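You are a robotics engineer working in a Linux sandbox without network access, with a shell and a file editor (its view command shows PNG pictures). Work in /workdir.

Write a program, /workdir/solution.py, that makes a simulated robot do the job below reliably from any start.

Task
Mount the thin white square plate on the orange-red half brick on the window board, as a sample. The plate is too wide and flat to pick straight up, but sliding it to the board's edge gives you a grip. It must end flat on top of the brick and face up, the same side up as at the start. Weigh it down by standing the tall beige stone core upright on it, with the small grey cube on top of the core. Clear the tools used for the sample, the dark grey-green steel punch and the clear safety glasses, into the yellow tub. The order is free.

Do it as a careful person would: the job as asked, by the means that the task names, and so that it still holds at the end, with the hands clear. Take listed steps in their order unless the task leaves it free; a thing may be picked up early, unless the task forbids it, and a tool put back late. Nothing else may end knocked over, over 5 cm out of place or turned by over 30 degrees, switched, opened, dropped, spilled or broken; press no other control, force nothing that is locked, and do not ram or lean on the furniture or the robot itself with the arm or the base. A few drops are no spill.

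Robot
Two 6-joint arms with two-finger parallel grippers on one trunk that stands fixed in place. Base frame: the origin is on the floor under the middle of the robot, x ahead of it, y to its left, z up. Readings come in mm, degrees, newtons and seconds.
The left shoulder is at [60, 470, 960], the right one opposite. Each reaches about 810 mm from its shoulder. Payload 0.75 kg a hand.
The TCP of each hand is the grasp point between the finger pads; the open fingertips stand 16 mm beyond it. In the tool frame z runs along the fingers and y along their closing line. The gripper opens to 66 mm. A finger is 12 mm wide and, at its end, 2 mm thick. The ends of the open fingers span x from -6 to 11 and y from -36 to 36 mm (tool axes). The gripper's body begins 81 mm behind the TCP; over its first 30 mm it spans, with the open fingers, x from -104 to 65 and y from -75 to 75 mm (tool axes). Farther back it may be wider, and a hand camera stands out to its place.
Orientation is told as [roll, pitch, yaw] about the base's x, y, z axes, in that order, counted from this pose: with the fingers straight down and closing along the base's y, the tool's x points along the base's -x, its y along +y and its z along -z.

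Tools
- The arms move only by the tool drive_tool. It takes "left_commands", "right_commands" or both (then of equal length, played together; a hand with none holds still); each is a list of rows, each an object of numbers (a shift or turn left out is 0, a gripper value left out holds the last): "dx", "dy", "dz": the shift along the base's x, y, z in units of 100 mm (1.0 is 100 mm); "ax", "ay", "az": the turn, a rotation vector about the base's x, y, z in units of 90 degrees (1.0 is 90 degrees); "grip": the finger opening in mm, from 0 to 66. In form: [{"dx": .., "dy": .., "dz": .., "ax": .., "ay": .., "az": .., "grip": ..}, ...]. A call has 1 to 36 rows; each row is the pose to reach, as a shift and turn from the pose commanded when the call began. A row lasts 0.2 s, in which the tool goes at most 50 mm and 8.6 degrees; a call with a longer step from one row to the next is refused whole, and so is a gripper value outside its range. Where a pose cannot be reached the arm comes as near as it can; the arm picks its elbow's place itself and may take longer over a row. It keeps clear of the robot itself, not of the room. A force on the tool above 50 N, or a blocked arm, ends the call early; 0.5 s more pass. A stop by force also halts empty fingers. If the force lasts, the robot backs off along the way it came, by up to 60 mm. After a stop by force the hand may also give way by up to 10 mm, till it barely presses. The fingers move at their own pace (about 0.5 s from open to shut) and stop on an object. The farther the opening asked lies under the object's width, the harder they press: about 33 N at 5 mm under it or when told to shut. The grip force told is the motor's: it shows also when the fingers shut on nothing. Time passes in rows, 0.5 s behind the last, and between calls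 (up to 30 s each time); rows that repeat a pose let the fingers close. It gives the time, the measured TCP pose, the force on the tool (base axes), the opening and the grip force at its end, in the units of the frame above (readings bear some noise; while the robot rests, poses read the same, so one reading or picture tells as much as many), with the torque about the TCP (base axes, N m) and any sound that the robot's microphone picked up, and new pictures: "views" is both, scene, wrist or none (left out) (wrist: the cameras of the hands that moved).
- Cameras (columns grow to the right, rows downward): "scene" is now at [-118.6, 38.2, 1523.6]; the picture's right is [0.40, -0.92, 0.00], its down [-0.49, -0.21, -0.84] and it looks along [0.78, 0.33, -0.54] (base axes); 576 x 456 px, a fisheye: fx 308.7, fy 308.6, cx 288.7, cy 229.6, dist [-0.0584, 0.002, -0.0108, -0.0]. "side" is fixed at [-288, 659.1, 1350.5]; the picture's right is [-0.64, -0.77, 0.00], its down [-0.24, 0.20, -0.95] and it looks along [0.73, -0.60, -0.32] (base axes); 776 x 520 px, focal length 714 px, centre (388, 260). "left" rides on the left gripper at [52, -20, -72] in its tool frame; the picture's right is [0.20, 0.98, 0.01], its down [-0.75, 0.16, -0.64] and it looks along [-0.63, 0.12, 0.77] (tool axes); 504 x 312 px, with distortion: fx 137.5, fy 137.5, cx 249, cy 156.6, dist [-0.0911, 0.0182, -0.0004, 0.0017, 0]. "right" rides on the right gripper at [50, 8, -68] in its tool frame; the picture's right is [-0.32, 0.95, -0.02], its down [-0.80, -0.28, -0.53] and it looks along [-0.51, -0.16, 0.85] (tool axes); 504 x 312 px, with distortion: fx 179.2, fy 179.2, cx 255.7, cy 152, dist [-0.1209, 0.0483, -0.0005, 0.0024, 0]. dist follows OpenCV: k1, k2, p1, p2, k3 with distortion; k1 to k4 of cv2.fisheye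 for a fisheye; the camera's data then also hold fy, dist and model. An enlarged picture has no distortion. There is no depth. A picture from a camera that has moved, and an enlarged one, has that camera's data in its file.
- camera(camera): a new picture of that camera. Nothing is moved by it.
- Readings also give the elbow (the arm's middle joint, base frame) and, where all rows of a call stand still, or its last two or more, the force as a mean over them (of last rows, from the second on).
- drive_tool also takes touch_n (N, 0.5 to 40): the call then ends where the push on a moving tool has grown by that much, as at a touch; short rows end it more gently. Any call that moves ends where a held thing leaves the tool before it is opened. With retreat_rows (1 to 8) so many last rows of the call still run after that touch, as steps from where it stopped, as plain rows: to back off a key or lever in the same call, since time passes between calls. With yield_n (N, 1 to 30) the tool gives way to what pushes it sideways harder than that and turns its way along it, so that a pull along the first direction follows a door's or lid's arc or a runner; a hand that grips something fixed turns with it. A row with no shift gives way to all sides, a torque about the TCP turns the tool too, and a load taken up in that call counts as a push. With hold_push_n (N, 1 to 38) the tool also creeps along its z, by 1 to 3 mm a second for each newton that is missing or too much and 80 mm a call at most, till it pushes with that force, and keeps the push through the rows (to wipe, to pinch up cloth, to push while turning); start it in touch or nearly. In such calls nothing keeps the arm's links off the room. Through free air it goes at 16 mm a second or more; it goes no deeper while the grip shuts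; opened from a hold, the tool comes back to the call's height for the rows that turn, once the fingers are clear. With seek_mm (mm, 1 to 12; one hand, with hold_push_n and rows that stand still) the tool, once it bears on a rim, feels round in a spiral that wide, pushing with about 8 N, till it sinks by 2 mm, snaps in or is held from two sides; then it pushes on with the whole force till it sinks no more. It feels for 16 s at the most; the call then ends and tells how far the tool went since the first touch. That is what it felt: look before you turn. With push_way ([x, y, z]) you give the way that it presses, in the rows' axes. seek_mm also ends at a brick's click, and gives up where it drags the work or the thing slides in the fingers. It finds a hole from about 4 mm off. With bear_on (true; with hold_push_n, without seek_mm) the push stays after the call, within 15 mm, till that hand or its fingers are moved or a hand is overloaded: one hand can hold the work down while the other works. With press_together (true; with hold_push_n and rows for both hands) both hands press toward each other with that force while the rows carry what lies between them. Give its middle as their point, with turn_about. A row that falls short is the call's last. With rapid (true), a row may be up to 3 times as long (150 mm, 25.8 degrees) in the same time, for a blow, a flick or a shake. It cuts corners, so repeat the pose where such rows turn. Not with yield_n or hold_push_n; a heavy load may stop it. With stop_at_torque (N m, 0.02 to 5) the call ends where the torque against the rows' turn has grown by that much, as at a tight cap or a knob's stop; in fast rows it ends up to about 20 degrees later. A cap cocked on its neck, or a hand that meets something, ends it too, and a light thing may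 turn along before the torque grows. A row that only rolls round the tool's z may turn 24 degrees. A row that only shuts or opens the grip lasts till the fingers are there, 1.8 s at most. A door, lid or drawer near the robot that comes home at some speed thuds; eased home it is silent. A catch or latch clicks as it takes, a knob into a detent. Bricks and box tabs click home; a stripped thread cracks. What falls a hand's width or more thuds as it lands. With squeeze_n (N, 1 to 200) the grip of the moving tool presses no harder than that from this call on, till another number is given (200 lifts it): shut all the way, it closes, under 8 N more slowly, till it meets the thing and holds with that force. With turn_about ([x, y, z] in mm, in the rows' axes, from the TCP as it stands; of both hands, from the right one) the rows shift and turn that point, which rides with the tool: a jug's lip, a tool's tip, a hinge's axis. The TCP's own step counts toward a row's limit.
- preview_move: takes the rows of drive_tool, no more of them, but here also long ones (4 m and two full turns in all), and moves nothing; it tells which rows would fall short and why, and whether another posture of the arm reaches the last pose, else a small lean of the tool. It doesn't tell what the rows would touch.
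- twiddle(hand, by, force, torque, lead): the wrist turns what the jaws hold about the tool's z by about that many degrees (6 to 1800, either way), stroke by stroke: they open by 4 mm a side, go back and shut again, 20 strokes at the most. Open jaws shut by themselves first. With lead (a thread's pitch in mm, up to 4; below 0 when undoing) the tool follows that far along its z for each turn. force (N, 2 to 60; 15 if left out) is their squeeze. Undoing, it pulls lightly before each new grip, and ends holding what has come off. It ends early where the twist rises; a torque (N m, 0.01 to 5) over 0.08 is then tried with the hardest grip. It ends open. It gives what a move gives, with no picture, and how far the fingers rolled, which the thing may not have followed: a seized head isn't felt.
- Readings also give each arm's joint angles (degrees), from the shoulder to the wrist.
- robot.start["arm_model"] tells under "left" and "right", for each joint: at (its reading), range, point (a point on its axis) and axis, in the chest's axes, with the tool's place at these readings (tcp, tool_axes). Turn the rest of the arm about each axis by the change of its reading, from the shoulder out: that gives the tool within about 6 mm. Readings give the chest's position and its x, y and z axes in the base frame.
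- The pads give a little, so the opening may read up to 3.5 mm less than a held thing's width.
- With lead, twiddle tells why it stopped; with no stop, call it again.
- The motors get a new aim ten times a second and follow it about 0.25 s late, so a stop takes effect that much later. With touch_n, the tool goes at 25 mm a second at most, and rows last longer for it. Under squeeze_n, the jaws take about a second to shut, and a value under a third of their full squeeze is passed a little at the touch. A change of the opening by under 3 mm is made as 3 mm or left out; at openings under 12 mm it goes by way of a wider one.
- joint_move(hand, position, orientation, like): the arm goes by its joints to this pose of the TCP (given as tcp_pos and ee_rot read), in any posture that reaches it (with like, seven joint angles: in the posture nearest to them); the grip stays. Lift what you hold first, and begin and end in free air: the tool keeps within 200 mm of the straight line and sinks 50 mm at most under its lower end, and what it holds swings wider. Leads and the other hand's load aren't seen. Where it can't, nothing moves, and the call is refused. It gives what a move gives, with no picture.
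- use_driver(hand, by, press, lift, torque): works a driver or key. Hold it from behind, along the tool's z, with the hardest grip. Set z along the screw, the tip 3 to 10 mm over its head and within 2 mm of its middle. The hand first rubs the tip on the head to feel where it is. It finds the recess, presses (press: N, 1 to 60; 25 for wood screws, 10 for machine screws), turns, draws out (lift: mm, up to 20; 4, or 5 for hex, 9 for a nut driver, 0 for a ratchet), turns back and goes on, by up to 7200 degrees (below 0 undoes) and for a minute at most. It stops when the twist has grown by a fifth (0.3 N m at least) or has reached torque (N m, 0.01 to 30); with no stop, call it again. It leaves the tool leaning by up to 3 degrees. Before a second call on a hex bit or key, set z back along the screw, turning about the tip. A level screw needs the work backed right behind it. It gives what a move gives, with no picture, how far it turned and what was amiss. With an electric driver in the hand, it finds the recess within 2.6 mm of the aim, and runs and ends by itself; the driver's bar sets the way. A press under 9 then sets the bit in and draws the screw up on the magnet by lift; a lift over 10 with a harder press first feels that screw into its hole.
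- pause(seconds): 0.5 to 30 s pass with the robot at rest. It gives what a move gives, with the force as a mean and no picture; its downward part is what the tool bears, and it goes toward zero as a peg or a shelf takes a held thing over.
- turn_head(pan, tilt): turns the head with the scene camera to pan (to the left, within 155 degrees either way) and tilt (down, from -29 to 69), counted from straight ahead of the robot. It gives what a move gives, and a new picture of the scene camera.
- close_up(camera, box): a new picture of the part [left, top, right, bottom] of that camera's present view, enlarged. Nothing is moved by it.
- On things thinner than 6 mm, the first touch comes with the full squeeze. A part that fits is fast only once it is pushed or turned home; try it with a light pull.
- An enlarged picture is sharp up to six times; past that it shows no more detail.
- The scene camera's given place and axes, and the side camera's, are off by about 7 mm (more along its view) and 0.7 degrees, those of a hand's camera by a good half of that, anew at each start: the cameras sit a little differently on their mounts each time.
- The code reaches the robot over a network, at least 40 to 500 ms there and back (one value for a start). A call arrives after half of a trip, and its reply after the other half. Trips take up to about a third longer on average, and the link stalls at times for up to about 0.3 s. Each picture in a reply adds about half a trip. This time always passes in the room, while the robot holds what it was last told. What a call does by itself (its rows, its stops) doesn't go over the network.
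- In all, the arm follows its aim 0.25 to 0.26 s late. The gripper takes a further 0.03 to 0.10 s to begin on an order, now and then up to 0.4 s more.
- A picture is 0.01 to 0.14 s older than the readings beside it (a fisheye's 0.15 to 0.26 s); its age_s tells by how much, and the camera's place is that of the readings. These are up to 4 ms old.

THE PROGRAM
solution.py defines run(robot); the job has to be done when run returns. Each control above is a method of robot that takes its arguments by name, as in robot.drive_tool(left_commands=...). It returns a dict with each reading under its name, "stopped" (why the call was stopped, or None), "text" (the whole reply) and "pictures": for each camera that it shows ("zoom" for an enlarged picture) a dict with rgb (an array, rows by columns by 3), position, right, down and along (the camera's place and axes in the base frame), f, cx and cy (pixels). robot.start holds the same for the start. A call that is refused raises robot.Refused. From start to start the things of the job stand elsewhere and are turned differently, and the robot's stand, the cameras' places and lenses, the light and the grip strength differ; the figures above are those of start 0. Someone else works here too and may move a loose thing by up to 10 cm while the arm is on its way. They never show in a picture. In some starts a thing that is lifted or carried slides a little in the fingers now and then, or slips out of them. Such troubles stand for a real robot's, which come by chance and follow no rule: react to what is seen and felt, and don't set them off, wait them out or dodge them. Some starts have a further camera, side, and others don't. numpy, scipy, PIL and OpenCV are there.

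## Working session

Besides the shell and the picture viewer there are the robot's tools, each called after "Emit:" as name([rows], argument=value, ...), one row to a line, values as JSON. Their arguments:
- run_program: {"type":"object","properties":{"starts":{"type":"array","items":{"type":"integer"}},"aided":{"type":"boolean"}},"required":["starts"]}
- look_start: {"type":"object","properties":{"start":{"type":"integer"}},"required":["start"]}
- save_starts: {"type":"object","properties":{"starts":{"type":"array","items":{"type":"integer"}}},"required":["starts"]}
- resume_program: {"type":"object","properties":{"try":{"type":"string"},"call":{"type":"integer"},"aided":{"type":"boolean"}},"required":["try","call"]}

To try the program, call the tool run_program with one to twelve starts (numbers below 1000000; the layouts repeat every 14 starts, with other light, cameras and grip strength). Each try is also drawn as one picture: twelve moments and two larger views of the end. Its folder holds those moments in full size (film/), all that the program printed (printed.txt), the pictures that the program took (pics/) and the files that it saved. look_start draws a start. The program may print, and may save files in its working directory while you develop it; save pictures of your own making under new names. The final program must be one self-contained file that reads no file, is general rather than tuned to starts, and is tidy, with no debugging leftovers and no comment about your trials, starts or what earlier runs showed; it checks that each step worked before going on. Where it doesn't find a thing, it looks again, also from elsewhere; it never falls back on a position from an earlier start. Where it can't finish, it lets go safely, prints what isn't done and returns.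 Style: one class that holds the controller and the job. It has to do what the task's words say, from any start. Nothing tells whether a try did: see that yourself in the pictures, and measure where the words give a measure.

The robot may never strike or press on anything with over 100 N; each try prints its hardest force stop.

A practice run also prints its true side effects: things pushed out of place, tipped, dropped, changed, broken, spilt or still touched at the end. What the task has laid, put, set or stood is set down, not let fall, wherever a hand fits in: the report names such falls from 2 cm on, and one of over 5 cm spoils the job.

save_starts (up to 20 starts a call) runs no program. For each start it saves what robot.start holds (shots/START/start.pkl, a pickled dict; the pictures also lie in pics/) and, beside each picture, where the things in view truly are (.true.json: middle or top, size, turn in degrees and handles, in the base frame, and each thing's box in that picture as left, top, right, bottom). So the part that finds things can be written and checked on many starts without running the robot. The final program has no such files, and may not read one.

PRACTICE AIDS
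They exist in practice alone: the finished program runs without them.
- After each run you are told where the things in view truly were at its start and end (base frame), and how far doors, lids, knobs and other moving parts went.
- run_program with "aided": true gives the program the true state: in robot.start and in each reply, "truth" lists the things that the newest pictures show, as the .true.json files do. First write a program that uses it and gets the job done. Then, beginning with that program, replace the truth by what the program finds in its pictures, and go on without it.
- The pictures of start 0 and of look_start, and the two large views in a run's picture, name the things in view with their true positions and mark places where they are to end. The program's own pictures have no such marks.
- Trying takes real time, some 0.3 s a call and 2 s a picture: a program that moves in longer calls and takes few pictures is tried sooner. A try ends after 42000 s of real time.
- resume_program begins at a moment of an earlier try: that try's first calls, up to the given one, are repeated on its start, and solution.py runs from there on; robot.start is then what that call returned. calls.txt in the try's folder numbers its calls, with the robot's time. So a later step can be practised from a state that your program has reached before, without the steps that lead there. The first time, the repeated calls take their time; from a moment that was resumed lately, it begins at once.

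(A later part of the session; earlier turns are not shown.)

```bash
cd /workdir && cmp solution.py solution_039.py && echo same && wc solution.py && ls
```

```text
same
 1797 11152 96762 solution.py
__pycache__
ba.py
bg
build.sh
core.py
core_old.py
dev.py
e1.py
e10.py
e11.py
e12.py
e13.py
e14.py
e15.py
e16.py
e17.py
e18.py
e19.py
e2.py
e20.py
e21.py
e3.py
e4.py
e5.py
e6.py
e7.py
e8.py
e9.py
ed.py
ends.py
full.py
kin.py
layouts.pkl
lg.sh
lib.py
long.sh
mont.py
off.py
par.sh
pics
reg.py
replay.py
runs
seq.py
sh.sh
shots
sim.py
solution.py
solution_028.py
solution_033.py
solution_037.py
solution_039.py
src
src_v1
src_v10
src_v11
src_v2
src_v3
src_v4
src_v5
src_v6
src_v7
src_v8
src_v9
start0
stops.py
summ.py
t1.py
t10.py
t11.py
t12.py
t13.py
t14.py
t15.py
t16.py
t17.py
t18.py
t19.py
t2.py
t20.py
t21.py
t22.py
t23.py
t24.py
t25.py
t26.py
t27.py
t28.py
t29.py
t3.py
t30.py
t31.py
t32.py
t33.py
t34.py
t35.py
t36.py
t37.py
t38.py
t39.py
t4.py
t40.py
t41.py
t42.py
t43.py
t44.py
t45.py
t46.py
t47.py
t48.py
t49.py
t5.py
t50.py
t51.py
t52.py
t53.py
t54.py
t55.py
t56.py
t57.py
t58.py
t59.py
t6.py
t7.py
t8.py
t9.py
top.sh
v
x1.py
x2.py
x3.py
x4.py
x5.py
x6.py
x7.py
x8.py
x9.py
```

```bash
cd /workdir && python -m py_compile solution.py && echo compiled; python -m pyflakes solution.py 2>&1 | head; echo '--- imports / classes / top-level defs'; grep -nE '^(import|from|class|def) ' solution.py; echo '--- suspicious words'; grep -niE 'truth|open\(|pickle|imwrite|\.save|np\.load|debug|todo|trial|aided|practice|earlier run|start [0-9]' solution.py; echo '--- prints'; grep -n 'print(' solution.py; echo '--- head'; sed -n 1,40p solution.py
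```

```text
compiled
python3.13: No module named pyflakes
--- imports / classes / top-level defs
7:import itertools
8:import operator
10:import cv2
11:import numpy as np
12:from scipy.optimize import least_squares
13:from scipy.sparse.csgraph import dijkstra
14:from scipy.spatial import ConvexHull
15:from scipy.spatial.transform import Rotation
99:class Job:
1796:def run(robot):
--- suspicious words
--- prints
1761:            print(f"Setback: {setback}")
1793:        print(f"Not in place: {', '.join(undone)}." if undone else "The job is done.")
--- head
"""Mounts the plate on the brick, weighs it down with core and cube, and clears the tools away.

Lengths are in mm and angles in degrees. Poses are 4 x 4 matrices in the base frame, or stacks of
them. A thing's frame lies in its middle. The board's frame lies in the right front corner of its
top, with x toward the window and y along the front edge.
"""
import itertools
import operator

import cv2
import numpy as np
from scipy.optimize import least_squares
from scipy.sparse.csgraph import dijkstra
from scipy.spatial import ConvexHull
from scipy.spatial.transform import Rotation

X, Y, Z = range(3)
FIRST = operator.itemgetter(0)

# The arms.
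SIDES = {"left": -1, "right": 1}
SHOULDERS = {"left": (60, 470, 960), "right": (60, -470, 960)}
UPPER_ARM, FOREARM, HAND = (59.55, 0, 300), 300, 199.7
JOINT_LIMITS = np.array([[-150, -95, 25, -173, 8, -173], [150, 69, 168, 173, 125, 173]])
JOINT_LEVERS = np.array([9, 9, 7, 3, 3.5, 2])
FOLDED = np.array([0.0, -35, 100, 0, 105, 0])
FULL_OPENING = 66
FINGERTIP = 16
PAD_X = 2.5
TIPS_TO_TCP = -PAD_X, 0, -FINGERTIP
REST_X, REST_Z = 160, 1150
OWN_TABLE = (-600, -620, 700), (180, 620, 836)
# The detour that it is worth to avoid passing an obstacle with only so much room.
TOLLS = {25: 0, 16: 400, 10: 1200, 4: 5000}
# The gravity torque in N m against which a shoulder is still sure to rise.
MOST_STRAIN = 10.3
# How far a moving hand may hang below its aim, per kg of load.
SAG = 25
# First guess of each joint's lag while its angle falls and rises: at no load, and per N m.
LAGS = np.array([[(0.17, 0), (0.4, 0.35), (0.3, 0.2), (0.3, 0.7), (0.4, 1.0), (0.5, 0)],
```

```bash
cd /workdir && tail -110 solution.py; ls runs | tail -30
```

```text
            self.drag_plate([via, end])
        else:
            self.push_plate(via if np.linalg.norm(via) > 25 else end)

    def is_done(self, name):
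        """Tells whether a tool is in the tub, or a part of the stack is on its support."""
        if name in TOOLS:
            return name in self.cleared
        support = SUPPORTS[name]
        if support in SUPPORTS and not self.is_done(support):
            return False
        if name not in self.things or support not in self.things:
            return False
        x, y, z = (self.things[name] - self.top_of(support))[:3, 3]
        return abs(z - SIZES[name][Z] / 2) < 3 and np.hypot(x, y) < min(SIZES[support][:2]) / 2

    def advance(self, name):
        """Takes the next step toward having a thing where it belongs."""
        target = SUPPORTS.get(name, "tub")
        for needed in {name, target} - set(self.things):
            raise self.Setback(f"no sign of the {needed}")
        if name == "core" and self.nudges < 3 and np.linalg.norm(self.way_to_middle()) > 8:
            self.nudges += 1
            self.push_plate(self.way_to_middle())
        elif name == "punch" and self.tries % 5 == 4 and "glasses" in self.things:
            self.bring("glasses", "board")
        else:
            self.bring(name, target)

    def bring(self, name, target):
        """Takes a thing to a target or, if no grip serves for that, to a better place."""
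        self.known_places.clear()
        _, hand, grip = self.best_grip(name, self.things[name], target)
        if hand:
            self.pick(name, hand, grip)
            self.put(hand, target)
        elif name == "plate":
            self.plate_to_edge()
        elif target == "board":
            self.slide(name)
        else:
            self.bring(name, "board")

    def still_holds(self, hand):
        """Tells whether a hand has its load yet. A tool lost near the tub may have fallen in."""
        if hand not in self.held:
            return False
        name, in_hand = self.held[hand]
        self.attempt(self.set_fingers, hand, 0)
        if self.opening(hand) >= GRIPS[name][1]:
            return True
        del self.held[hand]
        pose = self.tool(hand) @ in_hand
        if name in TOOLS and np.linalg.norm((pose - self.floor_of("tub"))[:2, 3]) < SIZES["tub"][X]:
            pose[:3, 3] = self.floor_of("tub")[:3, 3] + (0, 0, self.height_of(name, pose))
            self.dropped[name] = self.resting_pose(name, pose, "tub")
        return False

    def recover(self, hand):
        """Empties a hand after a setback: onto the load's place, the board, or what is below."""
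        name = self.held[hand][0]
        for target in [SUPPORTS.get(name, "tub")] * 2 + ["board"] * 2:
            if self.still_holds(hand):
                self.attempt(self.put, hand, target)
        if self.still_holds(hand):
            self.attempt(self.feel, hand, self.tool(hand), 0, self.on_board(self.tool(hand))[Z])
            self.attempt(self.let_go, hand, "board")

    def attempt(self, action, *arguments):
        """Tells whether an action went through."""
        try:
            action(*arguments)
        except (self.Setback, self.robot.Refused) as setback:
            print(f"Setback: {setback}")
            return False
        return True

    def work(self):
        """Surveys the board and takes a step, till all is done or has been tried too often."""
        tries = dict.fromkeys(ORDER, 0)
        for _ in range(len(ORDER) * MOST_TRIES):
            if not self.attempt(self.survey):
                continue
            left = [name for name in ORDER if not self.is_done(name)]
            ready = [name for name in left
                     if tries[name] < MOST_TRIES and SUPPORTS.get(name) not in left]
            if not ready:
                break
            if set(TOOLS) <= set(ready):
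                # The punch needs the whole tub to go in.
                ready.remove("glasses")
            name = min(ready, key=lambda name: tries[name] // 6)
            self.tries = tries[name]
            tries[name] += 1
            self.attempt(self.advance, name)
            for hand in list(self.held):
                self.recover(hand)

    def run(self):
        """Does the job, brings the arms to rest, and tells what is left undone."""
        if any(self.attempt(self.calibrate) for _ in range(3)):
            self.work()
        for hand in SIDES:
            self.attempt(self.rest, hand)
        undone = [name for name in ORDER if not self.is_done(name)]
        print(f"Not in place: {', '.join(undone)}." if undone else "The job is done.")


def run(robot):
    Job(robot).run()
037_start70213
037_start70214
037_start70215
037_start70216
037_start70217
037_start70218
037_start70219
037_start70220
037_start70221
039_start70222
039_start70223
039_start70224
039_start70225
039_start70226
039_start70227
039_start70228
039_start70229
039_start70230
039_start70231
039_start70232
039_start70233
041_start70230
042_start70222
042_start70225
042_start70226
042_start70227
042_start70229
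042_start70231
042_start70232
042_start70233
```

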